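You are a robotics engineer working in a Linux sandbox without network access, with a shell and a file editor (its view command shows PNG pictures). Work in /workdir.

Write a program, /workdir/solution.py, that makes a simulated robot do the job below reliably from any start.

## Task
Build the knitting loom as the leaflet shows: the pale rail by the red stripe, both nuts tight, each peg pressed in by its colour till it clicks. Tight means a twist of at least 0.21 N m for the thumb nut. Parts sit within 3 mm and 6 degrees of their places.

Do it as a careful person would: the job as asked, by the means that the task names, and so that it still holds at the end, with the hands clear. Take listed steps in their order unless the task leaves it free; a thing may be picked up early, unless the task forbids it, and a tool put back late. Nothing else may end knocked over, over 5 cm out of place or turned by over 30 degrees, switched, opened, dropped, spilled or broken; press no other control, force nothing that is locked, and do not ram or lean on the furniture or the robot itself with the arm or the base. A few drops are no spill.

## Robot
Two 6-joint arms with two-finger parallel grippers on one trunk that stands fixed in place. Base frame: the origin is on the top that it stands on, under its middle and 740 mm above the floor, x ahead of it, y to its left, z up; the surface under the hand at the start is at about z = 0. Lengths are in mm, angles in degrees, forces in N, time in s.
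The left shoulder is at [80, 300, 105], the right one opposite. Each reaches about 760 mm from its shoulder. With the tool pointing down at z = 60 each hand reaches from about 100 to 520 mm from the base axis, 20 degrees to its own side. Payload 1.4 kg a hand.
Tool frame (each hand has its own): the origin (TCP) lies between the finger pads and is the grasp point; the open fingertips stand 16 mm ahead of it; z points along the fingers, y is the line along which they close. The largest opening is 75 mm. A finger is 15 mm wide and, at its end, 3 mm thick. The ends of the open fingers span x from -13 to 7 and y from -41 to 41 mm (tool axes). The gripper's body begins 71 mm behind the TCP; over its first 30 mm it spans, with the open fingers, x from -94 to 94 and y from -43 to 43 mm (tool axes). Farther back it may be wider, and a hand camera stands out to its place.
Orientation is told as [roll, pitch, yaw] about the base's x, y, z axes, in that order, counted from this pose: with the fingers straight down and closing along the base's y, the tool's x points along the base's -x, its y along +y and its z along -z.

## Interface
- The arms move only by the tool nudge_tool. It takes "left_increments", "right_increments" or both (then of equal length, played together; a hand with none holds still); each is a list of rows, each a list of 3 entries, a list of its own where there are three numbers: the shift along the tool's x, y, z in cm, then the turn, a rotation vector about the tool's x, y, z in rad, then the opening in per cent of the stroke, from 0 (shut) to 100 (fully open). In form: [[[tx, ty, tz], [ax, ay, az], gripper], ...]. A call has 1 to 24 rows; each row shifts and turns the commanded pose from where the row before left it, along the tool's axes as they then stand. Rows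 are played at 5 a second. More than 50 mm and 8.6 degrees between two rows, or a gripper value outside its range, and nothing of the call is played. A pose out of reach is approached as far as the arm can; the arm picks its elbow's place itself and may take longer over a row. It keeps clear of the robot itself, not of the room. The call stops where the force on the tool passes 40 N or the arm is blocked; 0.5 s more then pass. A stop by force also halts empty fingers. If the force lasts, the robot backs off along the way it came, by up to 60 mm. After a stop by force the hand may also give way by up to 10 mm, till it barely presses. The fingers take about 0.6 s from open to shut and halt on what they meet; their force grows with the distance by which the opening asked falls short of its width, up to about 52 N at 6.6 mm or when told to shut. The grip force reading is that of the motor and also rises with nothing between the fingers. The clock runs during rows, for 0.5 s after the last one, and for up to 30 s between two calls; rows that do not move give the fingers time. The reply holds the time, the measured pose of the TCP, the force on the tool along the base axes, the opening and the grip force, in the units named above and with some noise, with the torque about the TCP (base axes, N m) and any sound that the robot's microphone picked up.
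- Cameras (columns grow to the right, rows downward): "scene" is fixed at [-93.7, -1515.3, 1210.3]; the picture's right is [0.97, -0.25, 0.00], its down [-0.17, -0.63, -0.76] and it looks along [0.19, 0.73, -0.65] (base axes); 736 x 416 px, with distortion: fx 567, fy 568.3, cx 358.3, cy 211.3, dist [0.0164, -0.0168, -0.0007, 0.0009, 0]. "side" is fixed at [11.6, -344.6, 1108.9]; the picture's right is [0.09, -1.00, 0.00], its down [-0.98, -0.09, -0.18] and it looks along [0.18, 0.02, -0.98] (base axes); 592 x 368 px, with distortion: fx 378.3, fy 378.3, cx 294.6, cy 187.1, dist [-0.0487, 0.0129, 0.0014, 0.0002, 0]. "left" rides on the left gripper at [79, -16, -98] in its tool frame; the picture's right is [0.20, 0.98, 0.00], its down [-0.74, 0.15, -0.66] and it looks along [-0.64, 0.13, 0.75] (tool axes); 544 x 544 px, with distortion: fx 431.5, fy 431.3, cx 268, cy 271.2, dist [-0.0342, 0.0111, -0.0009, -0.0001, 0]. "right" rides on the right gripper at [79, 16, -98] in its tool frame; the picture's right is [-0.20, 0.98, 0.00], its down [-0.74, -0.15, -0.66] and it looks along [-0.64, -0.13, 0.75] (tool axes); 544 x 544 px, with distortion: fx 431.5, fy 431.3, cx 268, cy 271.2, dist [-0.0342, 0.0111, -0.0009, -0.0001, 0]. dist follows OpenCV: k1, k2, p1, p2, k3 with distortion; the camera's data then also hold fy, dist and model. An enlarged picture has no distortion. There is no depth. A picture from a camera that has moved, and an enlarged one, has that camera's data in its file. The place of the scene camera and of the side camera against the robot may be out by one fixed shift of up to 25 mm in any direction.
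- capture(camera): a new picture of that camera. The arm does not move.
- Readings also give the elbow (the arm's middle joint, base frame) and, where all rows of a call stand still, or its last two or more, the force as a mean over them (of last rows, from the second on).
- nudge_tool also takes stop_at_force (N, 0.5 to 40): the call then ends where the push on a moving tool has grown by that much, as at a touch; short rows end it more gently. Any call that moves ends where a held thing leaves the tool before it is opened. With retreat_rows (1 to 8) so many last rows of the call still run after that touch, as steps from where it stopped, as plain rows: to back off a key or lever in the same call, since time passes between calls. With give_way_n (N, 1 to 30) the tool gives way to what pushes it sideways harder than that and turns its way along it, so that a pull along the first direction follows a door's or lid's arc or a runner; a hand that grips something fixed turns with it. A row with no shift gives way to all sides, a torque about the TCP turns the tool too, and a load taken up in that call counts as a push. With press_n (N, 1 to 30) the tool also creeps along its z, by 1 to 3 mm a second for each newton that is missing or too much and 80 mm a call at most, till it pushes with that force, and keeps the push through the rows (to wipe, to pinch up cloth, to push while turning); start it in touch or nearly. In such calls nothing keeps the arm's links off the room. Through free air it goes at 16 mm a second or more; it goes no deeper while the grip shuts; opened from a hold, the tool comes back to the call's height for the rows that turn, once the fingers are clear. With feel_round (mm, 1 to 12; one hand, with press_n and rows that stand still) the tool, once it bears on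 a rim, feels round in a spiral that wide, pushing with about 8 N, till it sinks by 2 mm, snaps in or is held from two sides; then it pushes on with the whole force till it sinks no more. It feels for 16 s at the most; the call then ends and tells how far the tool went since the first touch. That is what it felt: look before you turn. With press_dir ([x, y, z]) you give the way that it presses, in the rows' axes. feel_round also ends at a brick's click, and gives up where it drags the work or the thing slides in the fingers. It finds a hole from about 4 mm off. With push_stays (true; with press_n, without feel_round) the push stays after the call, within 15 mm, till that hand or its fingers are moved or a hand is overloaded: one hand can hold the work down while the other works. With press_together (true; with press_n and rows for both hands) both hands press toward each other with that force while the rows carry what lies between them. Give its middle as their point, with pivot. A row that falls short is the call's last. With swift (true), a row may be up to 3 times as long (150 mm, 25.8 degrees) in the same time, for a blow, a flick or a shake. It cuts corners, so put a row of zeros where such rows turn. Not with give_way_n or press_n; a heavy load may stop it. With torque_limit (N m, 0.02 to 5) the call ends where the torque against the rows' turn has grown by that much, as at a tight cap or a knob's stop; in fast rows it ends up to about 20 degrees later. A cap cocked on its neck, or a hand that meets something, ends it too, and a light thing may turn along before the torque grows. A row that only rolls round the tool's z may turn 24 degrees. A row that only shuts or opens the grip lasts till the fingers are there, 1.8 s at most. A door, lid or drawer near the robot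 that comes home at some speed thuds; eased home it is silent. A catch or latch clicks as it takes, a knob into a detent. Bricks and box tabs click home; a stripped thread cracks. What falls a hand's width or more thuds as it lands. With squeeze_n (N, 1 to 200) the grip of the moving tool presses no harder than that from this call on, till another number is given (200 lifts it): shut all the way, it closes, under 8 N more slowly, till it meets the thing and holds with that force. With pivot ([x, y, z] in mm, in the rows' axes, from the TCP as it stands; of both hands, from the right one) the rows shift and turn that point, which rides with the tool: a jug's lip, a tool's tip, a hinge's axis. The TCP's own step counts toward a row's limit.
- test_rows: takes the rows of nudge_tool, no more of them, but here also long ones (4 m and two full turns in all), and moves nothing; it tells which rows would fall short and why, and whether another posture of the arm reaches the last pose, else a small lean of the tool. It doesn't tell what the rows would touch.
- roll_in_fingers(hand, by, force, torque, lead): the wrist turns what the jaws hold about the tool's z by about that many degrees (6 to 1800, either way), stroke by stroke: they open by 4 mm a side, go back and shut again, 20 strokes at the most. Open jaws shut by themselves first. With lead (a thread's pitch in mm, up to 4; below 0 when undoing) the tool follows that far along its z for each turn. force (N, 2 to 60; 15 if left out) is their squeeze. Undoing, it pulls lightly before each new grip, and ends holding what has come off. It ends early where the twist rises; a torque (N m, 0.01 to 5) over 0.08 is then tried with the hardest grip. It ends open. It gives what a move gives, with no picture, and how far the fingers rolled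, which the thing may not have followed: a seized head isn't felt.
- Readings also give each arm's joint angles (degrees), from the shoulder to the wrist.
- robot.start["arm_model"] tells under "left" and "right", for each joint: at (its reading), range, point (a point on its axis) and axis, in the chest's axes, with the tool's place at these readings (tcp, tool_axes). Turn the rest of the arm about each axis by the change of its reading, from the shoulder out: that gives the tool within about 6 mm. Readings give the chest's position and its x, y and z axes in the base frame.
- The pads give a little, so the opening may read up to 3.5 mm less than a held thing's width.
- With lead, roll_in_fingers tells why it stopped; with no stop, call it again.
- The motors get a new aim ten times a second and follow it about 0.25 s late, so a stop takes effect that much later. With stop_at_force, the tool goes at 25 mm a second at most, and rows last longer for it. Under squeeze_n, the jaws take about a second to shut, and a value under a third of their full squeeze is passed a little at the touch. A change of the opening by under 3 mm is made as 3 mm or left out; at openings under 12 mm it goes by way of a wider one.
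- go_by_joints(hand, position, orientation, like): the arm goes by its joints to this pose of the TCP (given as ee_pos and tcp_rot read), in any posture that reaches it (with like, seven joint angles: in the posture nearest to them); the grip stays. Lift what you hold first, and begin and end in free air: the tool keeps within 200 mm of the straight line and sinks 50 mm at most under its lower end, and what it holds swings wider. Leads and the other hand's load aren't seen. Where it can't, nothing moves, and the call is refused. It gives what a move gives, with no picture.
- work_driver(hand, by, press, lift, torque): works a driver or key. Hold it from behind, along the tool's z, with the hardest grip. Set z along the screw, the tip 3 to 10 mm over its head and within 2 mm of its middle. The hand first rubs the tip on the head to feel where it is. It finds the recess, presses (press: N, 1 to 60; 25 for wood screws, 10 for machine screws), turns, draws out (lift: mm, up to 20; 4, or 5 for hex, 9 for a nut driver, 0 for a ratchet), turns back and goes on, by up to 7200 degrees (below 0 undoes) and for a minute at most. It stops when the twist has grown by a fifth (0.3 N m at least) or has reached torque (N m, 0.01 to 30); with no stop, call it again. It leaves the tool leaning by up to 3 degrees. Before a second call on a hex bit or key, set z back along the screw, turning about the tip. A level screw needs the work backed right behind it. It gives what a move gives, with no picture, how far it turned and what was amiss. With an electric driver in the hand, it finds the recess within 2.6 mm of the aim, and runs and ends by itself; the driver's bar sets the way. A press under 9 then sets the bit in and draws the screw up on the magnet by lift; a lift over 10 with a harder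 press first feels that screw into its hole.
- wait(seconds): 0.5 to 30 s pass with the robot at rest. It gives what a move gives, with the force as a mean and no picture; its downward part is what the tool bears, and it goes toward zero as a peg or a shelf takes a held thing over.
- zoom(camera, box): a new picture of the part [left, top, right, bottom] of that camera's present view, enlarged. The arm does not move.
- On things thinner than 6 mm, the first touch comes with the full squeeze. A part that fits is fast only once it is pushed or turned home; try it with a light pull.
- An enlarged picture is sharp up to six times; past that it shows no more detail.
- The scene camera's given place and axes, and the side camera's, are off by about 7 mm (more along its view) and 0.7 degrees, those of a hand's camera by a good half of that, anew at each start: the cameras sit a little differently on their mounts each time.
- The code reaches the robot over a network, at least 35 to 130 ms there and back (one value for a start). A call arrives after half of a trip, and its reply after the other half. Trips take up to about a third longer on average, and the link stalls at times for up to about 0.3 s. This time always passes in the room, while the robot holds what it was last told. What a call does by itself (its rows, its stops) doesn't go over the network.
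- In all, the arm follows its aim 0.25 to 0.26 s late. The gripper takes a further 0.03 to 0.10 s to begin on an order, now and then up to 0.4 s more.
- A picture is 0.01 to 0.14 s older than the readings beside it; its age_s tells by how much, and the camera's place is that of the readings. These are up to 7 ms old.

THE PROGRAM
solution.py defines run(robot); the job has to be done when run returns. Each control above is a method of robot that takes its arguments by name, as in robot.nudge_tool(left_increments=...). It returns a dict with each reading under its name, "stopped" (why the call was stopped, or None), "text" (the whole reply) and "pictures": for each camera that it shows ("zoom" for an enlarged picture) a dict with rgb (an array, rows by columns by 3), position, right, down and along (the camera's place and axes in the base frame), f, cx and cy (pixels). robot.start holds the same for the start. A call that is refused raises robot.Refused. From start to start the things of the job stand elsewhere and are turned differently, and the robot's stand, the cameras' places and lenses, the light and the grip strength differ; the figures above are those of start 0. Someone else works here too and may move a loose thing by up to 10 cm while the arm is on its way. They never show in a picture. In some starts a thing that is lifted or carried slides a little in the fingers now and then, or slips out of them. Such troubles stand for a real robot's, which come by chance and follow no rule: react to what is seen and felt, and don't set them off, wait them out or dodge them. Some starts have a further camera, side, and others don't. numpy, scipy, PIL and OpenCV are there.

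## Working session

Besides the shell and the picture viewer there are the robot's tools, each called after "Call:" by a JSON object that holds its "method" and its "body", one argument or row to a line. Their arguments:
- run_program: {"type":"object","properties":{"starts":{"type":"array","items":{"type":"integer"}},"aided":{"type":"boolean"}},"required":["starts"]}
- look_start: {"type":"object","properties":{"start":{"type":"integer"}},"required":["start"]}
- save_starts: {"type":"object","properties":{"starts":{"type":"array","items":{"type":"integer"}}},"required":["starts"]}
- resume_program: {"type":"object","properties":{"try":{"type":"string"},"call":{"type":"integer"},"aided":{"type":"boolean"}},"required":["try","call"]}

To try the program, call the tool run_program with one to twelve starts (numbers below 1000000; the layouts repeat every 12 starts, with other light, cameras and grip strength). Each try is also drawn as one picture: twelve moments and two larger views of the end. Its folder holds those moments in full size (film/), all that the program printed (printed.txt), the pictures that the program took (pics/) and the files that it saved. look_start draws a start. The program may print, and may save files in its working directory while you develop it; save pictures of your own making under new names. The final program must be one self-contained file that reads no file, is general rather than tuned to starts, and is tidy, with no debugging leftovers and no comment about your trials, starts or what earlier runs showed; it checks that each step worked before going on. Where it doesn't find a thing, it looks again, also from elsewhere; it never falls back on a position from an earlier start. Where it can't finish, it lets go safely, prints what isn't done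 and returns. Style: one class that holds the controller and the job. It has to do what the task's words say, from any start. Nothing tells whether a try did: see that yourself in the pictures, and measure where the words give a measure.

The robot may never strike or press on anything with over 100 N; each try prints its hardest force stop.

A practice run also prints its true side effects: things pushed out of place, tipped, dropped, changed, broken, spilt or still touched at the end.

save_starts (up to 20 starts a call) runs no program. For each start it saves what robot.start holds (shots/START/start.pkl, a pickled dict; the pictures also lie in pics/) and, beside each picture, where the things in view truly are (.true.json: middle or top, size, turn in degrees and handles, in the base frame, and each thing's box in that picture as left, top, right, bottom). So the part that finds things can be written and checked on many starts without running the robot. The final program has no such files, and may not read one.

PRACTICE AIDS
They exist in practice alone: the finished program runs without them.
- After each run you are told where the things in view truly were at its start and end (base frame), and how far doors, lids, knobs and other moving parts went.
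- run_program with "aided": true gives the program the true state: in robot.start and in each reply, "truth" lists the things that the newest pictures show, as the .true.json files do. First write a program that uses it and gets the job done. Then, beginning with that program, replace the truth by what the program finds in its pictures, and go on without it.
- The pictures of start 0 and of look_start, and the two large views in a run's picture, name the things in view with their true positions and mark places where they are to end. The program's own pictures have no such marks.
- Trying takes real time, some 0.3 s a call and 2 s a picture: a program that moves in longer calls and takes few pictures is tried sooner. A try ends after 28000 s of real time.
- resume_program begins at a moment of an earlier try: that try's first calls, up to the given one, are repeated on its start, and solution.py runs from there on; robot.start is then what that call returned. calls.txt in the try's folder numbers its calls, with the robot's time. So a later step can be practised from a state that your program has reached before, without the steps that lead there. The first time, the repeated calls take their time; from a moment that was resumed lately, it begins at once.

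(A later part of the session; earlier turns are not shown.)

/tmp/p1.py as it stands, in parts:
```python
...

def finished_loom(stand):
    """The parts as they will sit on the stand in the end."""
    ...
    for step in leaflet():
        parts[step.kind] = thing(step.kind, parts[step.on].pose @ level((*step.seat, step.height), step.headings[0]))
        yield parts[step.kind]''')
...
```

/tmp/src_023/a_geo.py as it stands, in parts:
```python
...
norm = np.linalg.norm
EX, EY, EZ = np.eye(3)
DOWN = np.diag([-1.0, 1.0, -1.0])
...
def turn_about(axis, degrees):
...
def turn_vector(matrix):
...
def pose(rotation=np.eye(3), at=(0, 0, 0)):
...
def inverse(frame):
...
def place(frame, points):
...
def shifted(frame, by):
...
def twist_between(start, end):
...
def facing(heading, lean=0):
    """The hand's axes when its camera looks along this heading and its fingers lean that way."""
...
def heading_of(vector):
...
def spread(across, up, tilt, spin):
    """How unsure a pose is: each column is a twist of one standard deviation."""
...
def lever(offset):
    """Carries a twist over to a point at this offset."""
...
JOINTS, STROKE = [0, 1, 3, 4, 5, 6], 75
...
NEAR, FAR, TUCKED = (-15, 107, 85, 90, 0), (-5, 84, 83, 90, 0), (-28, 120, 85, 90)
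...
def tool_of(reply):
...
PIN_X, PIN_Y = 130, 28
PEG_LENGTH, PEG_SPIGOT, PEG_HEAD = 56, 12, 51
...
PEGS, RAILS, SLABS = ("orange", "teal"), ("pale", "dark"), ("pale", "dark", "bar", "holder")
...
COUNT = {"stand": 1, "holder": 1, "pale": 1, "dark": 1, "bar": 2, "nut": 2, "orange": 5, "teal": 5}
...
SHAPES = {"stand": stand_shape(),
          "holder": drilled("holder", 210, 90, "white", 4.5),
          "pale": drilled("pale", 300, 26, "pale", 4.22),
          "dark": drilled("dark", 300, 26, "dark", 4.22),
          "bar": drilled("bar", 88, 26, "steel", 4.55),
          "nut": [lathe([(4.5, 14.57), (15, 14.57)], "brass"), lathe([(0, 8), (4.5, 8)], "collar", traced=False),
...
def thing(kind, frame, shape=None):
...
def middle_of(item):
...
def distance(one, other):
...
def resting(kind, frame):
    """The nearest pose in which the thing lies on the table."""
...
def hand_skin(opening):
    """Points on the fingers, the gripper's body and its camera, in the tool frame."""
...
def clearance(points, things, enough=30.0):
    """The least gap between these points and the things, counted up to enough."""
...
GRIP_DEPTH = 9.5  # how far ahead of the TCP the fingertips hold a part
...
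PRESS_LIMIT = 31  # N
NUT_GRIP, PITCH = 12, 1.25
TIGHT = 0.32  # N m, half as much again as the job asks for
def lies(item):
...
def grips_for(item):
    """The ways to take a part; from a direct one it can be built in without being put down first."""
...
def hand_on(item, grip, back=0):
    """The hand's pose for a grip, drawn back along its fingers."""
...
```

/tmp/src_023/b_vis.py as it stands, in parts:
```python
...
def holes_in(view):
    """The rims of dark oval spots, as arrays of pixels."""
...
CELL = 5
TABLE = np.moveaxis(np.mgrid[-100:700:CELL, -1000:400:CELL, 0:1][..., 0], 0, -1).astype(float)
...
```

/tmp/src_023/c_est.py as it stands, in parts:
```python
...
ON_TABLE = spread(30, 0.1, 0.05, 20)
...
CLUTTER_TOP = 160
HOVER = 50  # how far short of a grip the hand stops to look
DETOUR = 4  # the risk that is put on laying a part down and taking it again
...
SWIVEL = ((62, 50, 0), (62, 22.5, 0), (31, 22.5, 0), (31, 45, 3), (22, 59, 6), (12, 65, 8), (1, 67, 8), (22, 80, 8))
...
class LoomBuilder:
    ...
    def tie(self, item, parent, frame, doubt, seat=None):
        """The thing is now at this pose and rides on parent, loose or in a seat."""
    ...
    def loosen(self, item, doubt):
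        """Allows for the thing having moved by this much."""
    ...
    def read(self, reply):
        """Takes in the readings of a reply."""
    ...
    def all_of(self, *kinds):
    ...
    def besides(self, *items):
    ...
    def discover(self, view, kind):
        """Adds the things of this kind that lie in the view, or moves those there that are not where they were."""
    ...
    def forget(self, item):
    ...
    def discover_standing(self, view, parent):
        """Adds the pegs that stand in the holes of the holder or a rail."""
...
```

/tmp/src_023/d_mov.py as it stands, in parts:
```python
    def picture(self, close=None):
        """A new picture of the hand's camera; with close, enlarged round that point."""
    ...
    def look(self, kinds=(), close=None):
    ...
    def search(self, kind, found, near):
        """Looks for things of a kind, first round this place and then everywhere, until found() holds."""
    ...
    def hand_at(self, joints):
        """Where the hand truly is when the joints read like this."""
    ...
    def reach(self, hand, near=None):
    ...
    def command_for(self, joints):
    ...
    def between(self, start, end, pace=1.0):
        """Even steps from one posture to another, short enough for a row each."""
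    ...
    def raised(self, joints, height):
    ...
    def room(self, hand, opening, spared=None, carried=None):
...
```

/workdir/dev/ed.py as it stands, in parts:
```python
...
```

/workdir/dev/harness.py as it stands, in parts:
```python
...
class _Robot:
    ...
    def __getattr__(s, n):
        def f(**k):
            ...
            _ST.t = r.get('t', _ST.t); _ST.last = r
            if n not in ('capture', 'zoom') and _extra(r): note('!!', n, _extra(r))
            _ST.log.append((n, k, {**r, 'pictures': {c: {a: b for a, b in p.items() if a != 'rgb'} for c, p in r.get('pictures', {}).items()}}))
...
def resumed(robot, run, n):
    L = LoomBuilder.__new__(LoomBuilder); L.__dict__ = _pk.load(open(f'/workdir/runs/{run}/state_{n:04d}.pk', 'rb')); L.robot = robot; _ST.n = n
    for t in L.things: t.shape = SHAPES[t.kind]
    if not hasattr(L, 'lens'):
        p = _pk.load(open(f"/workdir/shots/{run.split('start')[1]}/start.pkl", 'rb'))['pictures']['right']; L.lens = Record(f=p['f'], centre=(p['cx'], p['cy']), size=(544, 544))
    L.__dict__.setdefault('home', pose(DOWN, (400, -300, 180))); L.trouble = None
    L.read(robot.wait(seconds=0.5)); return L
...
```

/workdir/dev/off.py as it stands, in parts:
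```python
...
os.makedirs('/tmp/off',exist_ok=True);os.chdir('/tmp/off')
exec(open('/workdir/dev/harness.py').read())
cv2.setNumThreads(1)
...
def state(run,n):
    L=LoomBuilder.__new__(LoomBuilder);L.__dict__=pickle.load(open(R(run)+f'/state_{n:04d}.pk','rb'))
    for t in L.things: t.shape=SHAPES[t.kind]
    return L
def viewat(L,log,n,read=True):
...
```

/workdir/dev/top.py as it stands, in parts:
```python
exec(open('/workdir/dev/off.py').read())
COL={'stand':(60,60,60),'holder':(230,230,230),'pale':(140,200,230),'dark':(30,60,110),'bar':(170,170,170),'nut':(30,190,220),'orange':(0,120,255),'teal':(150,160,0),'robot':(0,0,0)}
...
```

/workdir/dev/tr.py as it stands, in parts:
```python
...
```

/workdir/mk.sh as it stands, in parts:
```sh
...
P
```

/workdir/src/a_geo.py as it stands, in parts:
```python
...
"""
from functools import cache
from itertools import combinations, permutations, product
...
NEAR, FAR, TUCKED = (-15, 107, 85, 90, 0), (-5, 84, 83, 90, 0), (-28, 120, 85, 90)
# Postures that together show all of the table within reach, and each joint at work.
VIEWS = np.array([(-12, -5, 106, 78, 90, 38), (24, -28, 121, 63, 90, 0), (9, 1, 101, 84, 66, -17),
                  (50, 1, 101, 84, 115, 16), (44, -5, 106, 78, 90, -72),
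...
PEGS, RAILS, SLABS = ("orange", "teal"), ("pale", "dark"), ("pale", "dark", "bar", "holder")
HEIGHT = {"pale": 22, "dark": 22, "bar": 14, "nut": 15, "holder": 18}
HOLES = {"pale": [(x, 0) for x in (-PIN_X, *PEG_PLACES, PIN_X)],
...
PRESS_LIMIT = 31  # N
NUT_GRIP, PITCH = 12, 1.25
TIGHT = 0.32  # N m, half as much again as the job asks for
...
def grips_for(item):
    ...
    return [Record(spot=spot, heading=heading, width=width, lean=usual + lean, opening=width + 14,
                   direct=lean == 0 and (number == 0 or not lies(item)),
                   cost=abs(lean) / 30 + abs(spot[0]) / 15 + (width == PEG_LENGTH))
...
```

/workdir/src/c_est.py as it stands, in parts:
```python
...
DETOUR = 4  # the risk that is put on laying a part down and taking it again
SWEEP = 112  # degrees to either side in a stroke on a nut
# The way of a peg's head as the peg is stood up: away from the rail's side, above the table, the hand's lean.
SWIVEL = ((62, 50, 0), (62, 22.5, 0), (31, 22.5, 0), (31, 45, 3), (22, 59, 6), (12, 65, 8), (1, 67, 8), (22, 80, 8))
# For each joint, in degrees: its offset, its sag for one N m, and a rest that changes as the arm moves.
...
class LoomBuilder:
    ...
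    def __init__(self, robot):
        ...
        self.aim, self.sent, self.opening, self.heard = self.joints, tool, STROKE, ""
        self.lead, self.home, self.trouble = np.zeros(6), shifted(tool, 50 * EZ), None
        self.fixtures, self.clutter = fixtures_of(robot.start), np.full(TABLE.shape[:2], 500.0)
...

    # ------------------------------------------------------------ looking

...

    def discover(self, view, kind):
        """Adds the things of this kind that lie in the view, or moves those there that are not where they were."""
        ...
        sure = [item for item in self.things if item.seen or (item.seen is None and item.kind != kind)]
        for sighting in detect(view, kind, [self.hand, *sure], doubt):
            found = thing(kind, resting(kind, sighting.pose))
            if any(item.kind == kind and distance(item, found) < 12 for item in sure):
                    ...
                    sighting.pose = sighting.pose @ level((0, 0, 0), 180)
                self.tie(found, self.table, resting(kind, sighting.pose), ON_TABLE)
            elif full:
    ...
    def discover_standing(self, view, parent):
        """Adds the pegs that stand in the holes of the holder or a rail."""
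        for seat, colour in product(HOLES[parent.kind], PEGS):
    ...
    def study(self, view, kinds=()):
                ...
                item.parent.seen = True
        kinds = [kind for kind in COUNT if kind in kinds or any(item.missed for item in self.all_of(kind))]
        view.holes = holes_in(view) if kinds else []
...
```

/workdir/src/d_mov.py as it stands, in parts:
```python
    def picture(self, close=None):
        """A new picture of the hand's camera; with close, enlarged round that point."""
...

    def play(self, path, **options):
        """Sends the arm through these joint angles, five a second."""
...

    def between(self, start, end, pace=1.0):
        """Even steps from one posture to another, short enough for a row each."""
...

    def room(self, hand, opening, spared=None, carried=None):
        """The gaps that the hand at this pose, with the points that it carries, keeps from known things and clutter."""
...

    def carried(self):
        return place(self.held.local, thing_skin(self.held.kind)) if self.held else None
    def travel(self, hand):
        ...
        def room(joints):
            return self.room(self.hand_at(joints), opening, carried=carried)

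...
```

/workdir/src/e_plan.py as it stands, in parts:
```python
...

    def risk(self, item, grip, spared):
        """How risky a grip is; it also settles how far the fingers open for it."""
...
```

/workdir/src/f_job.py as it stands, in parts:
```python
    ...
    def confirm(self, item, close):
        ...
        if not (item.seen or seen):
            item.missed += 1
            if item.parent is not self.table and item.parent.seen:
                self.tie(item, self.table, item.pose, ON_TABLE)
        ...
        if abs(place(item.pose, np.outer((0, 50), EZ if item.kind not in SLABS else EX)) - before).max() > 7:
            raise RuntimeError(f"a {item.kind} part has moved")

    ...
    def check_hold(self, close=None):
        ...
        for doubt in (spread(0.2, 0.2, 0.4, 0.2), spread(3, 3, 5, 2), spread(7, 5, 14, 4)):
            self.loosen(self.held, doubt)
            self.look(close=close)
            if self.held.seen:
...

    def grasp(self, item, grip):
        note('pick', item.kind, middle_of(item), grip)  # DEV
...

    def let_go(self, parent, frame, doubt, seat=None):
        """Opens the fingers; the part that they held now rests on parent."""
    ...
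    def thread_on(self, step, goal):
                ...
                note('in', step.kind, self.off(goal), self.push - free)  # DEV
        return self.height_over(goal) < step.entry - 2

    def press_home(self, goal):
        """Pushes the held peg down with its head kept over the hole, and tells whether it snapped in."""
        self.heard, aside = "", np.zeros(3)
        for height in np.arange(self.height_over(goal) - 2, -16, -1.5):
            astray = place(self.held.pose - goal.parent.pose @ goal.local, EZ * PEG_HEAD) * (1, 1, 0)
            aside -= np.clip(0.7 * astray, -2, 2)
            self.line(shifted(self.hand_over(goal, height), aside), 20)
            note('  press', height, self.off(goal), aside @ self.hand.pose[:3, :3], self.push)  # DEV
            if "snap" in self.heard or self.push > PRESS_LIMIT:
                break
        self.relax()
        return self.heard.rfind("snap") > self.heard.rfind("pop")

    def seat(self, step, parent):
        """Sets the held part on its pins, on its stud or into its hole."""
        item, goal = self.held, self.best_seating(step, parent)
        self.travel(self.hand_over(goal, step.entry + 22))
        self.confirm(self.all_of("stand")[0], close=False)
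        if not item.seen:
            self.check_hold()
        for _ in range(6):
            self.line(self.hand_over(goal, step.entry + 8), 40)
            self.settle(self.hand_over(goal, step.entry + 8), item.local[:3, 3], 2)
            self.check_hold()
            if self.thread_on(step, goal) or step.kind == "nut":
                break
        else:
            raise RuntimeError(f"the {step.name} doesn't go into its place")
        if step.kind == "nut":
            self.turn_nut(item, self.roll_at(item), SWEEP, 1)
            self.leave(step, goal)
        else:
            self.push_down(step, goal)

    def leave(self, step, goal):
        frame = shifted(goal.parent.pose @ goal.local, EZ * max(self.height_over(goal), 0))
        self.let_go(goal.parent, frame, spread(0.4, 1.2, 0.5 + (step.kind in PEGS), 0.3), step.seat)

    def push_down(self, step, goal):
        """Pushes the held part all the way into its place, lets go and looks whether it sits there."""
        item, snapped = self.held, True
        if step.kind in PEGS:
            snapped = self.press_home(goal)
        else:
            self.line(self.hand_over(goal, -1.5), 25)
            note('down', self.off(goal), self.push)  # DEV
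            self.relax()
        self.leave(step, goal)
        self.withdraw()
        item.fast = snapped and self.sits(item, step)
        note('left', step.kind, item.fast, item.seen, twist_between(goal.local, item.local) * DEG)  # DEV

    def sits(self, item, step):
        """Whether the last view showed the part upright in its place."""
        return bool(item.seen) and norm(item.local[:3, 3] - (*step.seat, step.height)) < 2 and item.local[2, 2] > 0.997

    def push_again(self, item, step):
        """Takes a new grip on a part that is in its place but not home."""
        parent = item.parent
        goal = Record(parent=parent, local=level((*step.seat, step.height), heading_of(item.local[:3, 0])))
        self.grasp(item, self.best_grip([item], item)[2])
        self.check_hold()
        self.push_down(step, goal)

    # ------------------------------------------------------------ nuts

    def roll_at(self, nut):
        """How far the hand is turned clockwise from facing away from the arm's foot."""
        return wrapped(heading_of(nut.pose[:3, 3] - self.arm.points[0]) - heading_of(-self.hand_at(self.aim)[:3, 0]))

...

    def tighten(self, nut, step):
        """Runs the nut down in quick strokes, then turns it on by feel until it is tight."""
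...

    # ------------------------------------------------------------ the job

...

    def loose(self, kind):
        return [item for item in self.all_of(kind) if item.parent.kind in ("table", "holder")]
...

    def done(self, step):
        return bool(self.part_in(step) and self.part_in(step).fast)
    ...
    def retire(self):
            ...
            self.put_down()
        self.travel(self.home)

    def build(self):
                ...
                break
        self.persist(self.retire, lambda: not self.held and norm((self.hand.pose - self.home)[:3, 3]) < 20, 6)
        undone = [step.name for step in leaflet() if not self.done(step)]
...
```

```bash
cd /workdir && cat >> /tmp/p1.py <<'E'
sub('a_geo','''HEIGHT = {"pale"''','''SUPPORTS, FLOORS = ("stand", "holder", *RAILS), (0, 8, 18, 34, 56)  # what a part may fall on, and how high that is
HEIGHT = {"pale"''',
'direct=lean == 0 and (number == 0 or not lies(item)),','direct=number == 0 and lean <= 0 if lies(item) else lean == 0,')
sub('c_est',
'''(31, 45, 3), (22, 59, 6), (12, 65, 8), (1, 67, 8), (22, 80, 8))''','''(31, 45, 2), (22, 59, 4), (12, 65, 6), (1, 67, 6), (22, 80, 6))''',
'''self.lead, self.home, self.trouble = np.zeros(6), shifted(tool, 50 * EZ), None''','''self.lead, self.trouble, self.mishaps = np.zeros(6), None, 0''',
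'''    def discover(self, view, kind):''','''    def discover(self, view, kind, floor):''',
'''[self.hand, *sure], doubt):
            found = thing(kind, resting(kind, sighting.pose))''','''[self.hand, *sure], doubt, floor):
            found = thing(kind, resting(kind, sighting.pose, floor))''',
'''resting(kind, sighting.pose), ON_TABLE)''','''resting(kind, sighting.pose, floor), ON_TABLE)''',
('''        kinds = [kind for kind in COUNT if''','''    def picture('''),'''        lost = {item.kind for item in self.things if item.missed and item.parent is self.table}
        kinds = [kind for kind in COUNT if kind in kinds or kind in lost]
        view.holes = holes_in(view) if kinds else []
        for kind in kinds:
            if kind in PEGS:
                for holder in self.all_of("holder"):
                    self.discover_standing(view, holder)
            for floor in FLOORS if kind in lost and kind not in SUPPORTS else [0]:
                if sum(bool(item.seen) for item in self.all_of(kind)) < COUNT[kind]:
                    self.discover(view, kind, floor)

''',
'''Adds the pegs that stand in the holes of the holder or a rail.''','''Adds the pegs that stand in the holes of the holder.''',
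'''    # ------------------------------------------------------------ looking''','''    def obstacles(self, *spared):
        return [self.fixtures, *self.besides(self.hand, self.held, *spared)]

    # ------------------------------------------------------------ looking''')
sub('d_mov',
('''    def play(self''','''    def between('''),'''    def rows_for(self, path):
        commands = [self.sent, *map(self.command_for, path)]
        steps = [inverse(before) @ after for before, after in zip(commands, commands[1:])]
        return [[(step[:3, 3] / 10).tolist(), turn_vector(step[:3, :3]).tolist(), 100 * self.opening / STROKE]
                for step in steps]

    def play(self, path, **options):
        """Sends the arm through these joint angles, five a second."""
        for first in range(0, len(path), 24):
            part = path[first:first + 24]
            self.read(self.robot.nudge_tool(right_increments=self.rows_for(part), **options))
            self.aim, self.sent = part[-1], self.command_for(part[-1])
            self.heard += self.reply["text"]
            if self.reply["stopped"] or "robot's body" in self.reply["text"]:
                self.aim, self.sent = self.joints, tool_of(self.reply)
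                raise RuntimeError(self.reply["stopped"] or "the robot's body is in the arm's way")

    def passable(self, hands):
        """Asks the robot whether its own body lets the arm go through these poses."""
        goals = [self.reach(hand) for hand in hands]
        path = [*np.linspace(self.raised(self.aim, 140), self.raised(goals[0], 140), 6), *goals]
        return "robot's body" not in self.robot.test_rows(right_increments=self.rows_for(path))["text"]

''',
('''    def room(self''','''    def carried('''),'''    def room(self, hand, opening, others, carried=None):
        """The gaps that the hand at this pose, with the points that it carries, keeps from these things and clutter."""
        points = hand_skin(round(opening)) if carried is None else np.vstack([hand_skin(round(opening)), carried])
        points = place(hand, points)
        cells = np.clip((points - TABLE[0, 0])[:, :2] / CELL, 0, np.array(self.clutter.shape) - 1).astype(int)
        return np.array([clearance(points, others, min(30, 8 + points[:, 2].min())),
                         np.maximum(self.clutter[tuple(cells.T)], points[:, 2] - CLUTTER_TOP).min()])

''',
'opening, carried=carried)','opening, self.obstacles(), carried)')
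sub('e_plan',('''    def risk(self, item''',''),'''    def risk(self, item, grip, others):
        """How risky a grip is among these things; it also settles how far the fingers open for it."""
        strain = self.strain([hand_on(item, grip, back) for back in (0, HOVER)])
        if strain == np.inf:
            return strain
        choices = []
        for play in (7, 5, 3.5, 2.5):
            rooms = [self.room(hand_on(item, grip, back), grip.width + 2 * play, others) for back in (0, 8, 20)]
            choices.append((min(play, np.min(rooms, axis=0)[0]), play))
            if choices[-1][0] > play - 1:
                break
        gap, play = max(choices)
        grip.opening = grip.width + 2 * play
        gap = min(gap, self.room(hand_on(item, grip, HOVER), STROKE, others)[0] - 4)
        if gap < -1:
            return np.inf
        return grip.cost + strain + 0.5 * max(5.5 - gap, 0) ** 2 + max(20 - rooms[0][1], 0) / 5

    def best_grip(self, items, others, direct=False):
        """The least risky way to take one of these parts from among the other things."""
        options = [(DETOUR * (not grip.direct) + min(item.missed, 3) + lies(item)
                    + 3 * sum(alike(grip, failed) for failed in item.tried), item, grip)
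                   for item in items for grip in grips_for(item) if grip.direct or not direct]
        best = Record(risk=np.inf, item=None, grip=None)
        for extra, item, grip in sorted(options, key=lambda option: option[0] + option[2].cost):
            if extra + grip.cost < best.risk - 0.1:
                risk = extra + self.risk(item, grip, [other for other in others if other is not item])
                if risk < best.risk and self.passable([hand_on(item, grip, back) for back in (HOVER, -3)]):
                    best = Record(risk=risk, item=item, grip=grip)
        return best

    def best_pick(self, kind):
        """What to take next and how: a part of this kind, unless another has to be laid aside first.

        That is one which the growing loom would hem in, or one which hems in the part that is needed.
        """
        stand, others = self.all_of("stand")[0], self.obstacles()
        small = [item for item in self.loose("bar", "nut", *PEGS) if not item.seat and len(item.tried) < 3]
        for item in small:
            if clearance(middle_of(item)[None], [stand], 90) < 90:
                later = self.best_grip([item], [*others, *finished_loom(stand)])
                now = self.best_grip([item], others) if later.risk > HARD else later
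                if now.risk < later.risk - DETOUR:
                    return now
        wanted = self.best_grip(self.loose(kind), others)
        for item in small if wanted.risk > HARD else []:
            if item.kind != kind and any(distance(item, part) < 90 for part in self.loose(kind)):
                aside = self.best_grip([item], others)
                if aside.risk + self.best_grip(self.loose(kind), self.obstacles(item)).risk < wanted.risk:
                    return aside
        return wanted

    def best_seating(self, step, parent):
        """Which way round the held part goes to its place."""
        def risk(goal):
            hands = [self.hand_over(goal, height) for height in (0, step.entry + 25)]
            gap = self.room(hands[0], self.width + 12, self.obstacles())[0]
            return self.strain(hands, -70 * (step.kind == "nut")) + max(6 - gap, 0) / 2

        return min((goal_of(step, parent, heading) for heading in step.headings), key=risk)

    def best_resting_place(self):
        """The hand's pose that lays the held part on free table, where it can be taken again directly."""
        item, carried = self.held, self.carried()
        lowest = min(place(self.hand.pose, carried)[:, 2].min(), place(self.hand.pose, hand_skin(20))[:, 2].min() - 1)
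        centred = shifted(self.hand.pose, -np.r_[middle_of(item)[:2], lowest])
        spots = [place(level((*self.arm.points[0, :2], 0), bearing), EX * reach)
                 for bearing in range(-80, 81, 8) for reach in range(210, 391, 30)]
        others = self.obstacles() + [part for stand in self.all_of("stand") for part in finished_loom(stand)]
        best = Record(risk=np.inf, hand=None)
        for spot in sorted(spots, key=lambda spot: norm(spot - middle_of(item))):
            way = norm(spot - middle_of(item)) / 100
            if way + 1.5 > best.risk or clearance(spot[None] + 5 * EZ, others, 50) < 35:
                continue
            for heading in range(0, 360, 20):
                hand = level(spot, heading) @ centred
                hands = [hand @ pose(at=-HOVER * EZ), hand]
                risk = way + self.strain(hands)
                if risk < best.risk and clearance(place(hand, carried), others) > 18:
                    risk += np.maximum((8, 20) - self.room(hand, self.width + 14, others), 0).sum()
                    laid = thing(item.kind, resting(item.kind, hand @ item.local))
                    risk += self.best_grip([laid], others, direct=True).risk - lies(laid)
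                    if risk < best.risk and self.passable(hands):
                        best = Record(risk=risk, hand=hand)
        if best.hand is None:
            raise RuntimeError("there is no free place on the table")
        return best.hand

    def swivel_way(self, lane):
        """The hand's poses that hook the held peg's tip under a rail and lift its head till it hangs."""
        stand, head = self.all_of("stand")[0], place(self.held.local, EZ * PEG_HEAD)
        lowest = 12 - PEG_HEAD * self.held.local[2, 2]
        return [stand.pose @ lane @ pose(facing(90, lean), (0, PIN_Y + 13 + away, max(height, lowest))) @ pose(at=-head)
                for away, height, lean in SWIVEL]

    def best_lane(self):
        """Where along the rails, and on which side, the held peg is stood up."""
        def risk(lane):
            way, others = self.swivel_way(lane), self.obstacles()
            gaps = np.min([self.room(hand, self.width, others, self.carried()) for hand in way[:2]]
                          + [self.room(hand, self.width, others) for hand in way[2:-3]], axis=0)
            return (self.strain(way) + np.maximum((9, 20) - gaps, 0) @ (1, 0.1)
                    + max(2 - self.room(way[-2], self.width, others)[0], 0) + norm((way[0] - self.hand.pose)[:3, 3]) / 300)

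        for lane in sorted((level((x, 0, 0), side) for x in range(-80, 81, 20) for side in (0, 180)), key=risk):
            if self.passable(self.swivel_way(lane)):
                return lane
        raise RuntimeError("there is no room to stand a peg up")
''')
sub('c_est','''SWEEP = 112''','''HARD = 12  # the risk above which it pays to move something aside
SWEEP = 112''')
sub('a_geo','''def finished_loom(stand):''','''def goal_of(step, parent, heading):
    """Where a step's part is to sit on its parent, turned to this heading."""
    return Record(parent=parent, local=level((*step.seat, step.height), heading))


def finished_loom(stand):''',
'parts[step.on].pose @ level((*step.seat, step.height), step.headings[0]))','parts[step.on].pose @ goal_of(step, stand, step.headings[0]).local)',
'''VIEWS = np.array(''','''VIEWS = np.array(''',
'''# Postures that together''','''HOME = np.array([-75.0, *NEAR])
# Postures that together''')
sub('f_job',
'''            self.loosen(self.held, doubt)
''','''            self.loosen(self.held, lever(self.held.pose[:3, 3] - place(self.hand.pose, EZ * GRIP_DEPTH)) @ doubt)
''',
('''    def grasp(self''','''    def let_go('''),'''    def slant(self):
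        """By how many degrees the held part's top is tipped forward from the line of the fingers."""
        return heading_of(-self.held.local[[2, 0], 2])

    def well_held(self):
        """Whether the held part can be built in from the way that it sits in the fingers."""
        item, spot = self.held, EZ * (PEG_HEAD if self.held.kind in PEGS else NUT_GRIP)
        off_pads = norm(place(item.local, spot) - EZ * GRIP_DEPTH)
        if item.kind in PEGS:
            return -10 < self.slant() < 98 and off_pads < 6
        return abs(self.slant()) < 8 and (item.kind in SLABS or off_pads < 3.5)

    def grasp(self, choice):
        item, grip = choice.item, choice.grip
        if item is None:
            raise RuntimeError("the fingers can't get at a part")
        note('pick', item.kind, middle_of(item), choice.risk, grip)  # DEV
        item.tried.append(grip)
        self.opening = STROKE
        self.travel(hand_on(item, grip, HOVER))
        self.confirm(item, close=True)
        self.opening = grip.opening
        above = 28 if item.kind in RAILS else 22
        self.line(hand_on(item, grip, above))
        self.settle(hand_on(item, grip, above), tolerance=1.2)
        self.confirm(item, close=False)
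        self.creep(hand_on(item, grip, above - 6))
        free = self.push
        self.creep(hand_on(item, grip, 4))
        if self.push < free + 8:
            self.line(hand_on(item, grip), 20)
        note('at grip', twist_between(hand_on(item, grip), self.hand.pose) * DEG, self.reply['right_force'])  # DEV
        if self.push > free + 8 and (self.hand.pose - hand_on(item, grip))[2, 3] > 3:
            raise RuntimeError(f"the fingers met something beside a {item.kind} part")
        self.set_fingers(0)
        if abs(self.width - grip.width + 0.8) > 3:
            raise RuntimeError(f"the fingers missed a {item.kind} part")
        self.held, self.mishaps, item.tried = item, 0, []
        self.tie(item, self.hand, item.pose, spread(1.5, 0.7, 2, 3))

    def pick(self, choice):
        self.grasp(choice)
        self.line(self.hand_at(self.aim) @ pose(at=-30 * EZ))
        self.check_hold()
        note('held', self.width, place(choice.item.local, choice.grip.spot), choice.item.local[:3, 2])  # DEV

''',
'''            item.missed += 1
            if item.parent''','''            item.missed, item.tried = item.missed + 1, item.tried[:-1]
            if item.parent''',
'''            raise RuntimeError(f"a {item.kind} part has moved")''','''            item.tried = []
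            raise RuntimeError(f"a {item.kind} part has moved")''',
'''        return self.height_over(goal) < step.entry - 2
''','''        return self.height_over(goal) < step.entry - 2 - 0.7 * (step.kind == "nut")

    def clicked(self):
        return self.heard.rfind("snap") > self.heard.rfind("pop")
''',
('''    def press_home(''','''    def leave('''),'''    def press_home(self, goal):
        """Pushes the held peg down, with its head kept over the hole, till it clicks."""
        aside = np.zeros(3)
        for height in np.arange(self.height_over(goal) - 2, -16, -1.5):
            astray = place(self.held.pose - goal.parent.pose @ goal.local, EZ * PEG_HEAD) * (1, 1, 0)
            aside -= np.clip(0.7 * astray, -2, 2)
            self.line(shifted(self.hand_over(goal, height), aside), 20)
            note('  press', height, self.off(goal), aside @ self.hand.pose[:3, :3], self.push)  # DEV
            if self.clicked() or self.push > PRESS_LIMIT:
                break

    def seat(self, step, parent):
        """Sets the held part on its pins, on its stud or into its hole; further tries spiral outward."""
        item, goal = self.held, self.best_seating(step, parent)
        self.travel(self.hand_over(goal, step.entry + 22))
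        self.confirm(self.all_of("stand")[0], close=False)
        if not item.seen:
            self.check_hold()
        centred = goal.local
        for attempt in range(12):
            goal.local = shifted(centred, turn_about(EZ, 137.5 * attempt)[0] * 0.55 * np.sqrt(max(attempt - 1, 0)))
            note('attempt', attempt, (goal.parent.pose @ (goal.local - centred))[:3, 3] @ self.hand.pose[:3, :2])  # DEV
            self.line(self.hand_over(goal, step.entry + 8), 40)
            self.settle(self.hand_over(goal, step.entry + 8), item.local[:3, 3], 2)
            self.check_hold()
            if not self.well_held():
                raise RuntimeError(f"the {step.name} has slid in the fingers")
            if self.thread_on(step, goal):
                break
        else:
            raise RuntimeError(f"the {step.name} doesn't go into its place")
        if step.kind == "nut":
            try:
                self.turn_nut(item, self.roll_at(item), SWEEP, 1)
            finally:
                self.leave(step, goal)
        else:
            self.push_down(step, goal)

''',
('''    def leave(''','''    # ------------------------------------------------------------ nuts'''),'''    def leave(self, step, goal):
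        seat = pose(goal.local[:3, :3], (*step.seat, step.height + max(self.height_over(goal), 0)))
        self.let_go(goal.parent, goal.parent.pose @ seat, spread(0.4, 1.2, 0.5 + (step.kind in PEGS), 0.3), step.seat)

    def push_down(self, step, goal):
        """Pushes the held part all the way into its place, lets go and checks that it is home."""
        item, self.heard = self.held, ""
        with suppress(RuntimeError):
            if step.kind in PEGS:
                self.press_home(goal)
            else:
                self.line(self.hand_over(goal, -1.5), 25)
                note('down', self.off(goal), self.push)  # DEV
        self.relax()
        if step.kind in PEGS and not self.clicked():
            self.check_hold()
        if self.height_over(goal) > step.entry - 3:
            raise RuntimeError(f"the {step.name} has missed its place")
        self.leave(step, goal)
        self.withdraw()
        item.fast = self.clicked() if step.kind in PEGS else self.sits(item, step)
        note('left', step.kind, item.fast, item.seen, twist_between(goal.local, item.local) * DEG)  # DEV

    def sits(self, item, step):
        """Whether the last view showed the part upright in its place."""
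        return bool(item.seen) and norm(item.local[:3, 3] - (*step.seat, step.height)) < 2.5 and item.local[2, 2] > 0.997

    def push_again(self, item, step):
        """Takes a new grip on a part that is in its place but not home."""
        goal = goal_of(step, item.parent, heading_of(item.local[:3, 0]))
        self.grasp(self.best_grip([item], self.obstacles(), direct=True))
        self.push_down(step, goal)
        item.fast = item.fast or self.sits(item, step)

''',
('''    def tighten(''','''    # ------------------------------------------------------------ the job'''),'''    def straddle(self, nut):
        """Brings the open fingers down on both sides of a nut on its stud."""
        self.opening = NUT_OPENING
        self.travel(self.hand_round(nut, 0, -35))
        self.confirm(nut.parent, close=False)
        self.settle(self.hand_round(nut, 0, -20), tolerance=1.2)
        self.line(self.hand_round(nut, 0), 30)

    def tighten(self, nut, step):
        """Runs the nut down in quick strokes, then turns it on by feel until it is tight."""
        if norm(self.hand.pose[:3, 3] - self.hand_round(nut, 0)[:3, 3]) > 12:
            self.straddle(nut)
        idle, twists = [], [0, 0]
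        for _ in range(24):
            self.turn_nut(nut, self.roll_at(nut), -SWEEP)
            self.look(close=middle_of(nut))
            gap = nut.local[2, 3] - step.height
            note('nut', nut.seen, nut.local[:3, 3], twist_between(self.hand_round(nut, -SWEEP), self.hand.pose) * DEG)  # DEV
            quick = gap > PITCH and nut.seen and max(twists) < 0.12
            if norm(self.hand.pose[:3, 3] - self.hand_round(nut, -SWEEP)[:3, 3]) > 2 or not quick:
                self.settle(self.hand_round(nut, -SWEEP), tolerance=1.2)
            self.set_fingers(0, 20 if quick else 200)
            if self.width < 20:
                self.lose(nut)
                raise RuntimeError(f"the {step.name} has come off its stud")
            if quick:
                idle.append(self.turn_nut(nut, -SWEEP, SWEEP))
            else:
                nut.fast = self.feel_tight(nut, min(np.median(idle or [0.1]), 0.2), twists) and gap < 3
            self.set_fingers(NUT_OPENING)
            sunk = shifted(nut.pose, -EZ * np.clip(gap, 0, PITCH * SWEEP / 180))
            self.tie(nut, nut.parent, sunk, spread(0.2, 0.5, 0.3, 0), nut.seat)
            if nut.fast:
                break
        self.withdraw()

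    def feel_tight(self, nut, idle, twists):
        """One slow stroke, in steps that shrink as the twists grow. Tells whether the nut got tight."""
        roll, first = -SWEEP, len(twists)
        while roll < SWEEP:
            stride = np.clip(50 * (TIGHT - twists[-1]), 1.5, 15 if max(twists[:first]) < 0.1 else 5)
            twists.append(self.turn_nut(nut, roll, min(roll + stride, SWEEP)) - idle)
            roll += stride
            if min(twists[-2:]) > TIGHT or sum(twist > 0.85 * TIGHT for twist in twists[first:]) > 7:
                break
        note('twists', idle, np.array(twists[first:]))  # DEV
        self.turn_nut(nut, self.roll_at(nut), self.roll_at(nut) - 2.5)
        return np.mean(twists[-3:]) > 0.85 * TIGHT

''',
('''    def loose(''','''    def done('''),'''    def loose(self, *kinds):
        return [item for item in self.all_of(*kinds) if item.parent.kind in ("table", "holder")]

    def advance(self, step):
        """Does the next thing that this step needs."""
        parent, item = self.parent_of(step), self.part_in(step)
        if self.held and (self.held.kind != step.kind or self.mishaps > 2 or not self.well_held()):
            self.put_down()
        elif self.held and self.slant() > 22:
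            self.stand_peg_up()
        elif self.held:
            self.seat(step, parent)
        elif item and step.kind == "nut":
            self.tighten(item, step)
        elif item:
            self.push_again(item, step)
        elif self.loose(step.kind):
            self.pick(self.best_pick(step.kind))
        elif not self.search(step.kind, lambda: self.loose(step.kind), parent.pose[:3, 3]):
            raise RuntimeError(f"the {step.name} is nowhere to be seen")

    def lose(self, item):
        """The part has fallen, and should lie somewhere below where it was."""
        self.tie(item, self.table, resting(item.kind, item.pose), ON_TABLE)
        item.missed = 1

    def recover(self):
        """Gets the hand clear after something went wrong, and looks for what it may have lost."""
        self.play([self.aim] * 3)
        lost = self.held if self.width < 8 else None
        self.mishaps += 1
        if lost:
            self.held = None
            self.lose(lost)
        if not self.held:
            self.set_fingers(self.opening or min(self.width + 12, STROKE))
        self.play(self.between(self.aim, self.raised(self.aim, min(self.hand.pose[2, 3] + 35, 150)), 0.3))
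        if lost:
            self.opening = STROKE
            self.find(lost)

''',
'''        self.travel(self.home)''','''        self.travel(self.hand_at(HOME))''',
'''norm((self.hand.pose - self.home)[:3, 3]) < 20, 6)''','''norm(self.joints - HOME) < 10, 8)''')
sub('a_geo','NUT_GRIP, PITCH = 12, 1.25','NUT_GRIP, NUT_OPENING, PITCH = 12, 42, 1.25','from functools import cache','from contextlib import suppress\nfrom functools import cache')
sub('/workdir/dev/harness.py',"if n not in ('capture', 'zoom') and","if n not in ('capture', 'zoom', 'test_rows') and",
"    for t in L.things: t.shape = SHAPES[t.kind]\n","    for t in L.things: t.shape = SHAPES[t.kind]; t.__dict__.setdefault('tried', [])\n",
"L.__dict__.setdefault('home', pose(DOWN, (400, -300, 180)))","L.__dict__.setdefault('mishaps', 0)")
sub('/workdir/dev/off.py',"t.shape=SHAPES[t.kind]\n","t.shape=SHAPES[t.kind];t.__dict__.setdefault('tried',[])\n    L.asked=[];L.passable=lambda h:L.asked.append(1) or True\n")
E
python3 /tmp/p1.py && cat > dev/t20.py <<'E'
exec(open('/workdir/dev/off.py').read())
for s in range(120,132):
    L=state(f'023_start{s}',48);t0=time.time();c=L.best_pick('pale');print(s,c.item.kind,middle_of(c.item).round(),round(c.risk,1),len(L.asked),round(time.time()-t0,1))
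L=state('023_start129',48)
L.things=[t for t in L.things if t.kind!='teal' or norm(middle_of(t)[:2]-(301,-605))<5];c=L.best_pick('teal');print(c.item.kind,middle_of(c.item),c.risk);L.forget(c.item);c=L.best_pick('teal');print(c.risk,c.grip)
E
python3 dev/t20.py
```

```text
Traceback (most recent call last):
  File "/tmp/p1.py", line 55, in <module>
    sub('c_est',
    ~~~^^^^^^^^^
  File "/workdir/dev/ed.py", line 5, in sub
    i=s.index(a[0]);j=s.index(a[1],i+1) if a[1] else len(s);s=s[:i]+b+s[j:]
                      ~~~~~~~^^^^^^^^^^
ValueError: substring not found
python3.13: can't open file '/workdir/dev/t20.py': [Errno 2] No such file or directory
```

```bash
cd /workdir && cp /tmp/src_023/* src/ && sed -i "s/,'''    def picture('''),/,''),/" /tmp/p1.py && python3 /tmp/p1.py; cat > dev/t20.py <<'E'
exec(open('/workdir/dev/off.py').read())
for s in range(120,132):
    L=state(f'023_start{s}',48);t0=time.time();c=L.best_pick('pale');print(s,c.item.kind,middle_of(c.item).round(),round(c.risk,1),len(L.asked),round(time.time()-t0,1))
L=state('023_start129',48)
L.things=[t for t in L.things if t.kind!='teal' or norm(middle_of(t)[:2]-(301,-605))<5];c=L.best_pick('teal');print(c.item.kind,middle_of(c.item),c.risk);L.forget(c.item);c=L.best_pick('teal');print(c.risk,c.grip)
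E
python3 dev/t20.py
```

```text
120 pale [ 364. -242.   11.] 0.5 5 0.2
121 pale [ 425. -200.   11.] 0.5 4 0.1
122 pale [ 365. -242.   11.] 0.4 7 0.8
123 pale [ 385. -315.   11.] 0.6 6 0.3
124 pale [ 400. -245.   11.] 0.5 3 1.8
125 pale [ 374. -235.   11.] 0.5 4 0.1
126 pale [ 388. -173.   11.] 0.5 7 0.4
127 pale [ 391. -230.   11.] 0.5 6 0.9
128 orange [ 137. -274.    7.] 5.4 2 1.6
129 pale [ 363. -244.   11.] 0.5 6 0.3
130 pale [ 395. -161.   11.] 0.4 6 1.7
131 pale [ 403. -185.   11.] 0.5 7 1.1
teal [ 301.08 -605.02    6.84] 23.45388960417542
inf None
```

```bash
cd /workdir && python3 - <<'E'
exec(open('/workdir/dev/off.py').read())
L=state('023_start129',48)
t=[t for t in L.all_of('teal') if norm(middle_of(t)[:2]-(301,-605))<5][0]
H=L.all_of('holder')[0]
print(place(inverse(H.pose)@t.pose,[[0,0,0],[0,0,51]]))
for o in L.all_of('orange'):
    if distance(o,t)<90:
        print(middle_of(o),L.best_grip([o],L.obstacles()).risk,L.best_grip([t],L.obstacles(o)).risk)
        for g in grips_for(t):
            if g.width==56:
                r=L.risk(t,g,L.obstacles(o,t));print(g.heading,g.lean,round(r,1),g.opening,L.room(hand_on(t,g),g.opening,L.obstacles(o,t)))
E
python3 dev/tr.py 023_start129 0 60 teal,holder,all | cut -c1-400 | head -3
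```

```text
[[26.07 61.55  5.22]
 [76.22 52.63  7.87]]
[ 330.14 -564.97    6.85] 3.0329901257701093 23.45388960417542
90 0 inf 61.0 [-1.22 10.  ]
90 15 inf 61.0 [-2.85 32.95]
90 -15 inf 70 [ -2.66 -14.  ]
90 28 inf 61.0 [-4.57 55.  ]
90 -28 inf 70 [ -3.47 -25.  ]
90 42 inf 61.0 [-6.01 79.92]
270 0 inf 70 [-7.05 -5.  ]
270 15 inf 70 [ -5.48 -15.98]
270 -15 inf 70 [-8.55 30.98]
270 28 inf 70 [ -4.05 -25.98]
270 -28 inf 70 [-8.69 58.94]
270 42 inf 70 [ -2.75 -30.  ]
1 [('teal', 414, -454, 7, 100, 87), ('teal', 322, -604, 7, 154, 87), ('teal', 243, -550, 34, 90, 0), ('teal', 344, -725, 7, -108, 87), ('teal', 90, -500, 7, 160, 87)]
```

```bash
cd /workdir && grep -h -A3 "pick.*width=56" runs/023_start*/notes.txt | cut -c1-150 | head -12; python3 - <<'E'
import sys; sys.path.insert(0,'/workdir/dev')
from ed import sub
sub('a_geo','''                 for heading in (0, 180)] + [(EZ * PEG_LENGTH / 2, heading, PEG_LENGTH) for heading in (90, 270)]
''','''                 for heading in (0, 180)]
        holds += [((0, aside, PEG_LENGTH / 2), heading, PEG_LENGTH)
                  for aside, heading in ((0, 90), (0, 270), (3.5, 90), (-3.5, 270))]
''','cost=abs(lean) / 30 + abs(spot[0]) / 15 + (width','cost=abs(lean) / 30 + abs(spot[0]) / 15 + abs(spot[1]) / 3 + (width')
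E
python3 dev/t20.py | tail -2
```

```text
teal [ 301.08 -605.02    6.84] 15.099526049042684
inf None
```

```bash
cd /workdir && cat > /tmp/q.py <<'E'
exec(open('/workdir/dev/off.py').read())
L=state('023_start129',48)
t=[t for t in L.all_of('teal') if norm(middle_of(t)[:2]-(301,-605))<5][0]
print(L.best_grip([t],L.obstacles()).grip)
for o in L.all_of('orange'):
    if distance(o,t)<90:
        print(middle_of(o),L.best_grip([o],L.obstacles()).risk,L.best_grip([t],L.obstacles(o)).risk)
        for g in grips_for(t):
            if g.width==56 and g.lean in (0,15):
                r=L.risk(t,g,L.obstacles(o,t));print(g.spot,g.heading,g.lean,round(r,1),g.opening,L.room(hand_on(t,g),g.opening,L.obstacles(o,t)),L.room(hand_on(t,g),g.opening,L.obstacles(t)),place(inverse(hand_on(t,g)),middle_of(t)))
E
python3 /tmp/q.py
```

```text
namespace(spot=(0, 3.5, 28.0), heading=90, width=56, lean=0, opening=61.0, direct=False, cost=2.166666666666667)
[ 330.14 -564.97    6.85] 3.0329901257701093 15.099526049042684
(0, 0, 28.0) 90 0 inf 61.0 [-1.22 10.  ] [-1.22 10.  ] [0.  0.  9.5]
(0, 0, 28.0) 90 15 inf 61.0 [-2.85 32.95] [-2.85 32.95] [ 0.16  0.   10.08]
(0, 0, 28.0) 270 0 inf 70 [-7.05 -5.  ] [-7.05 -5.  ] [0.  0.  9.5]
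(0, 0, 28.0) 270 15 inf 70 [ -5.48 -15.98] [ -5.48 -15.98] [ 0.16  0.   10.08]
(0, 3.5, 28.0) 90 0 10.1 61.0 [ 2.1 10. ] [ 2.1 10. ] [ 3.5 -0.   9.5]
(0, 3.5, 28.0) 90 15 20.1 61.0 [-0.23 30.  ] [-0.23 30.  ] [ 3.54 -0.    9.17]
(0, -3.5, 28.0) 270 0 inf 70 [-8.75  7.  ] [-8.75  7.  ] [ 3.5 -0.   9.5]
(0, -3.5, 28.0) 270 15 inf 70 [ -8.01 -15.98] [ -8.01 -15.98] [ 3.54 -0.    9.17]
```

```bash
cd /workdir && python3 - <<'E'
import sys; sys.path.insert(0,'/workdir/dev')
from ed import sub
sub('e_plan','gap, play = max(choices)','gap, play = max(choices, key=lambda choice: choice[0] + choice[1] / 5)')
E
./mk.sh full; python3 -m pyflakes solution.py 2>&1 | head; cat > dev/t21.py <<'E'
# dry run of the job code against a fake robot (no vision)
exec(open('/workdir/dev/off.py').read())
import builtins
class Fake:
    class Refused(Exception): pass
    def __init__(s,L): s.L=L;s.cmd=L.sent.copy();s.n=0;s.w=75;s.turn=0;s.snapped=set()
    def test_rows(s,**k): return {'text':'ok'}
    def nudge_tool(s,right_increments,**k):
        L=s.L;s.n+=1;text=''
        assert 1<=len(right_increments)<=24
        for t,a,g in right_increments:
            f=3 if k.get('swift') else 1
            assert norm(t)<=5*f and norm(a)<=0.15*f+1e-3,(t,a)
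            assert 0<=g<=100
            s.cmd=s.cmd@pose(turn(a),10*np.array(t))
        tip=place(L.hand.pose,EZ*GRIP_DEPTH);near=L.held or min([t for t in L.things if t.kind not in('stand','holder')],key=lambda t:norm(middle_of(t)-tip)-20*(t.kind in PEGS))
        if g>0: s.w=g*.75
        elif not L.held: s.w=(near.tried[-1].width if near.tried else 29.5)-.8
        tq=0.08
        if near.kind=='nut' and near.seat and g==0 and near.local[2,3]<70.1: tq=0.5
        if L.held and L.held.kind in PEGS and 40<L.held.pose[2,3]<45 and L.held.pose[2,2]>.99 and id(L.held) not in s.snapped and any('press_home'==f.name for f in _tb.extract_stack()): text='snap';s.snapped.add(id(L.held))
        q=joints_at(L.arm,s.cmd,L.aim)
        return {'right_ee_pos':s.cmd[:3,3],'right_tcp_rot':Rotation.from_matrix(s.cmd[:3,:3]@DOWN).as_euler('xyz',degrees=True),'right_joint angles':np.insert(q,2,0),'right_width':s.w,'right_force':[0,0,0],'right_torque':[0,0,tq],'text':text,'stopped':None}
def look(self,kinds=(),close=None):
    for t in self.things: t.seen=True
LoomBuilder.look=look;LoomBuilder.survey=lambda s:None;LoomBuilder.snap=lambda s:None
def note(*a):
    if a[0] in('TROUBLE','put down') or (a[0]=='pick' and a[3]>6): print('  ',*a[:4])
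for s in sys.argv[1:]:
    L=state(s,48);del L.passable;L.robot=Fake(L);L.trouble=None;L.mishaps=0;t0=time.time();L.build();print(s,L.robot.n,round(time.time()-t0))
E
python3 dev/t21.py 023_start128 023_start129 2>&1 | tail -40
```

```text
python3.13: No module named pyflakes
   put down [156.19 -84.11  17.46]
   put down [277.22  21.34  19.21]
   put down [179.94  67.46  22.15]
   put down [ 414.41 -464.23   17.04]
   put down [ 173.2  -674.09   17.05]
   put down [ 397.3  -420.3    17.46]
   put down [ 402.9  -484.42   18.14]
   put down [ 131.   -497.39   17.62]
The loom is built.
023_start128 700 42
   pick teal [ 322.84 -726.85    6.85] 7.189026625812195
   put down [ 130.79 -684.6    18.25]
   pick teal [ 301.08 -605.02    6.84] 18.093478298537892
   put down [ 362.19 -551.51   17.05]
The loom is built.
023_start129 646 38
```

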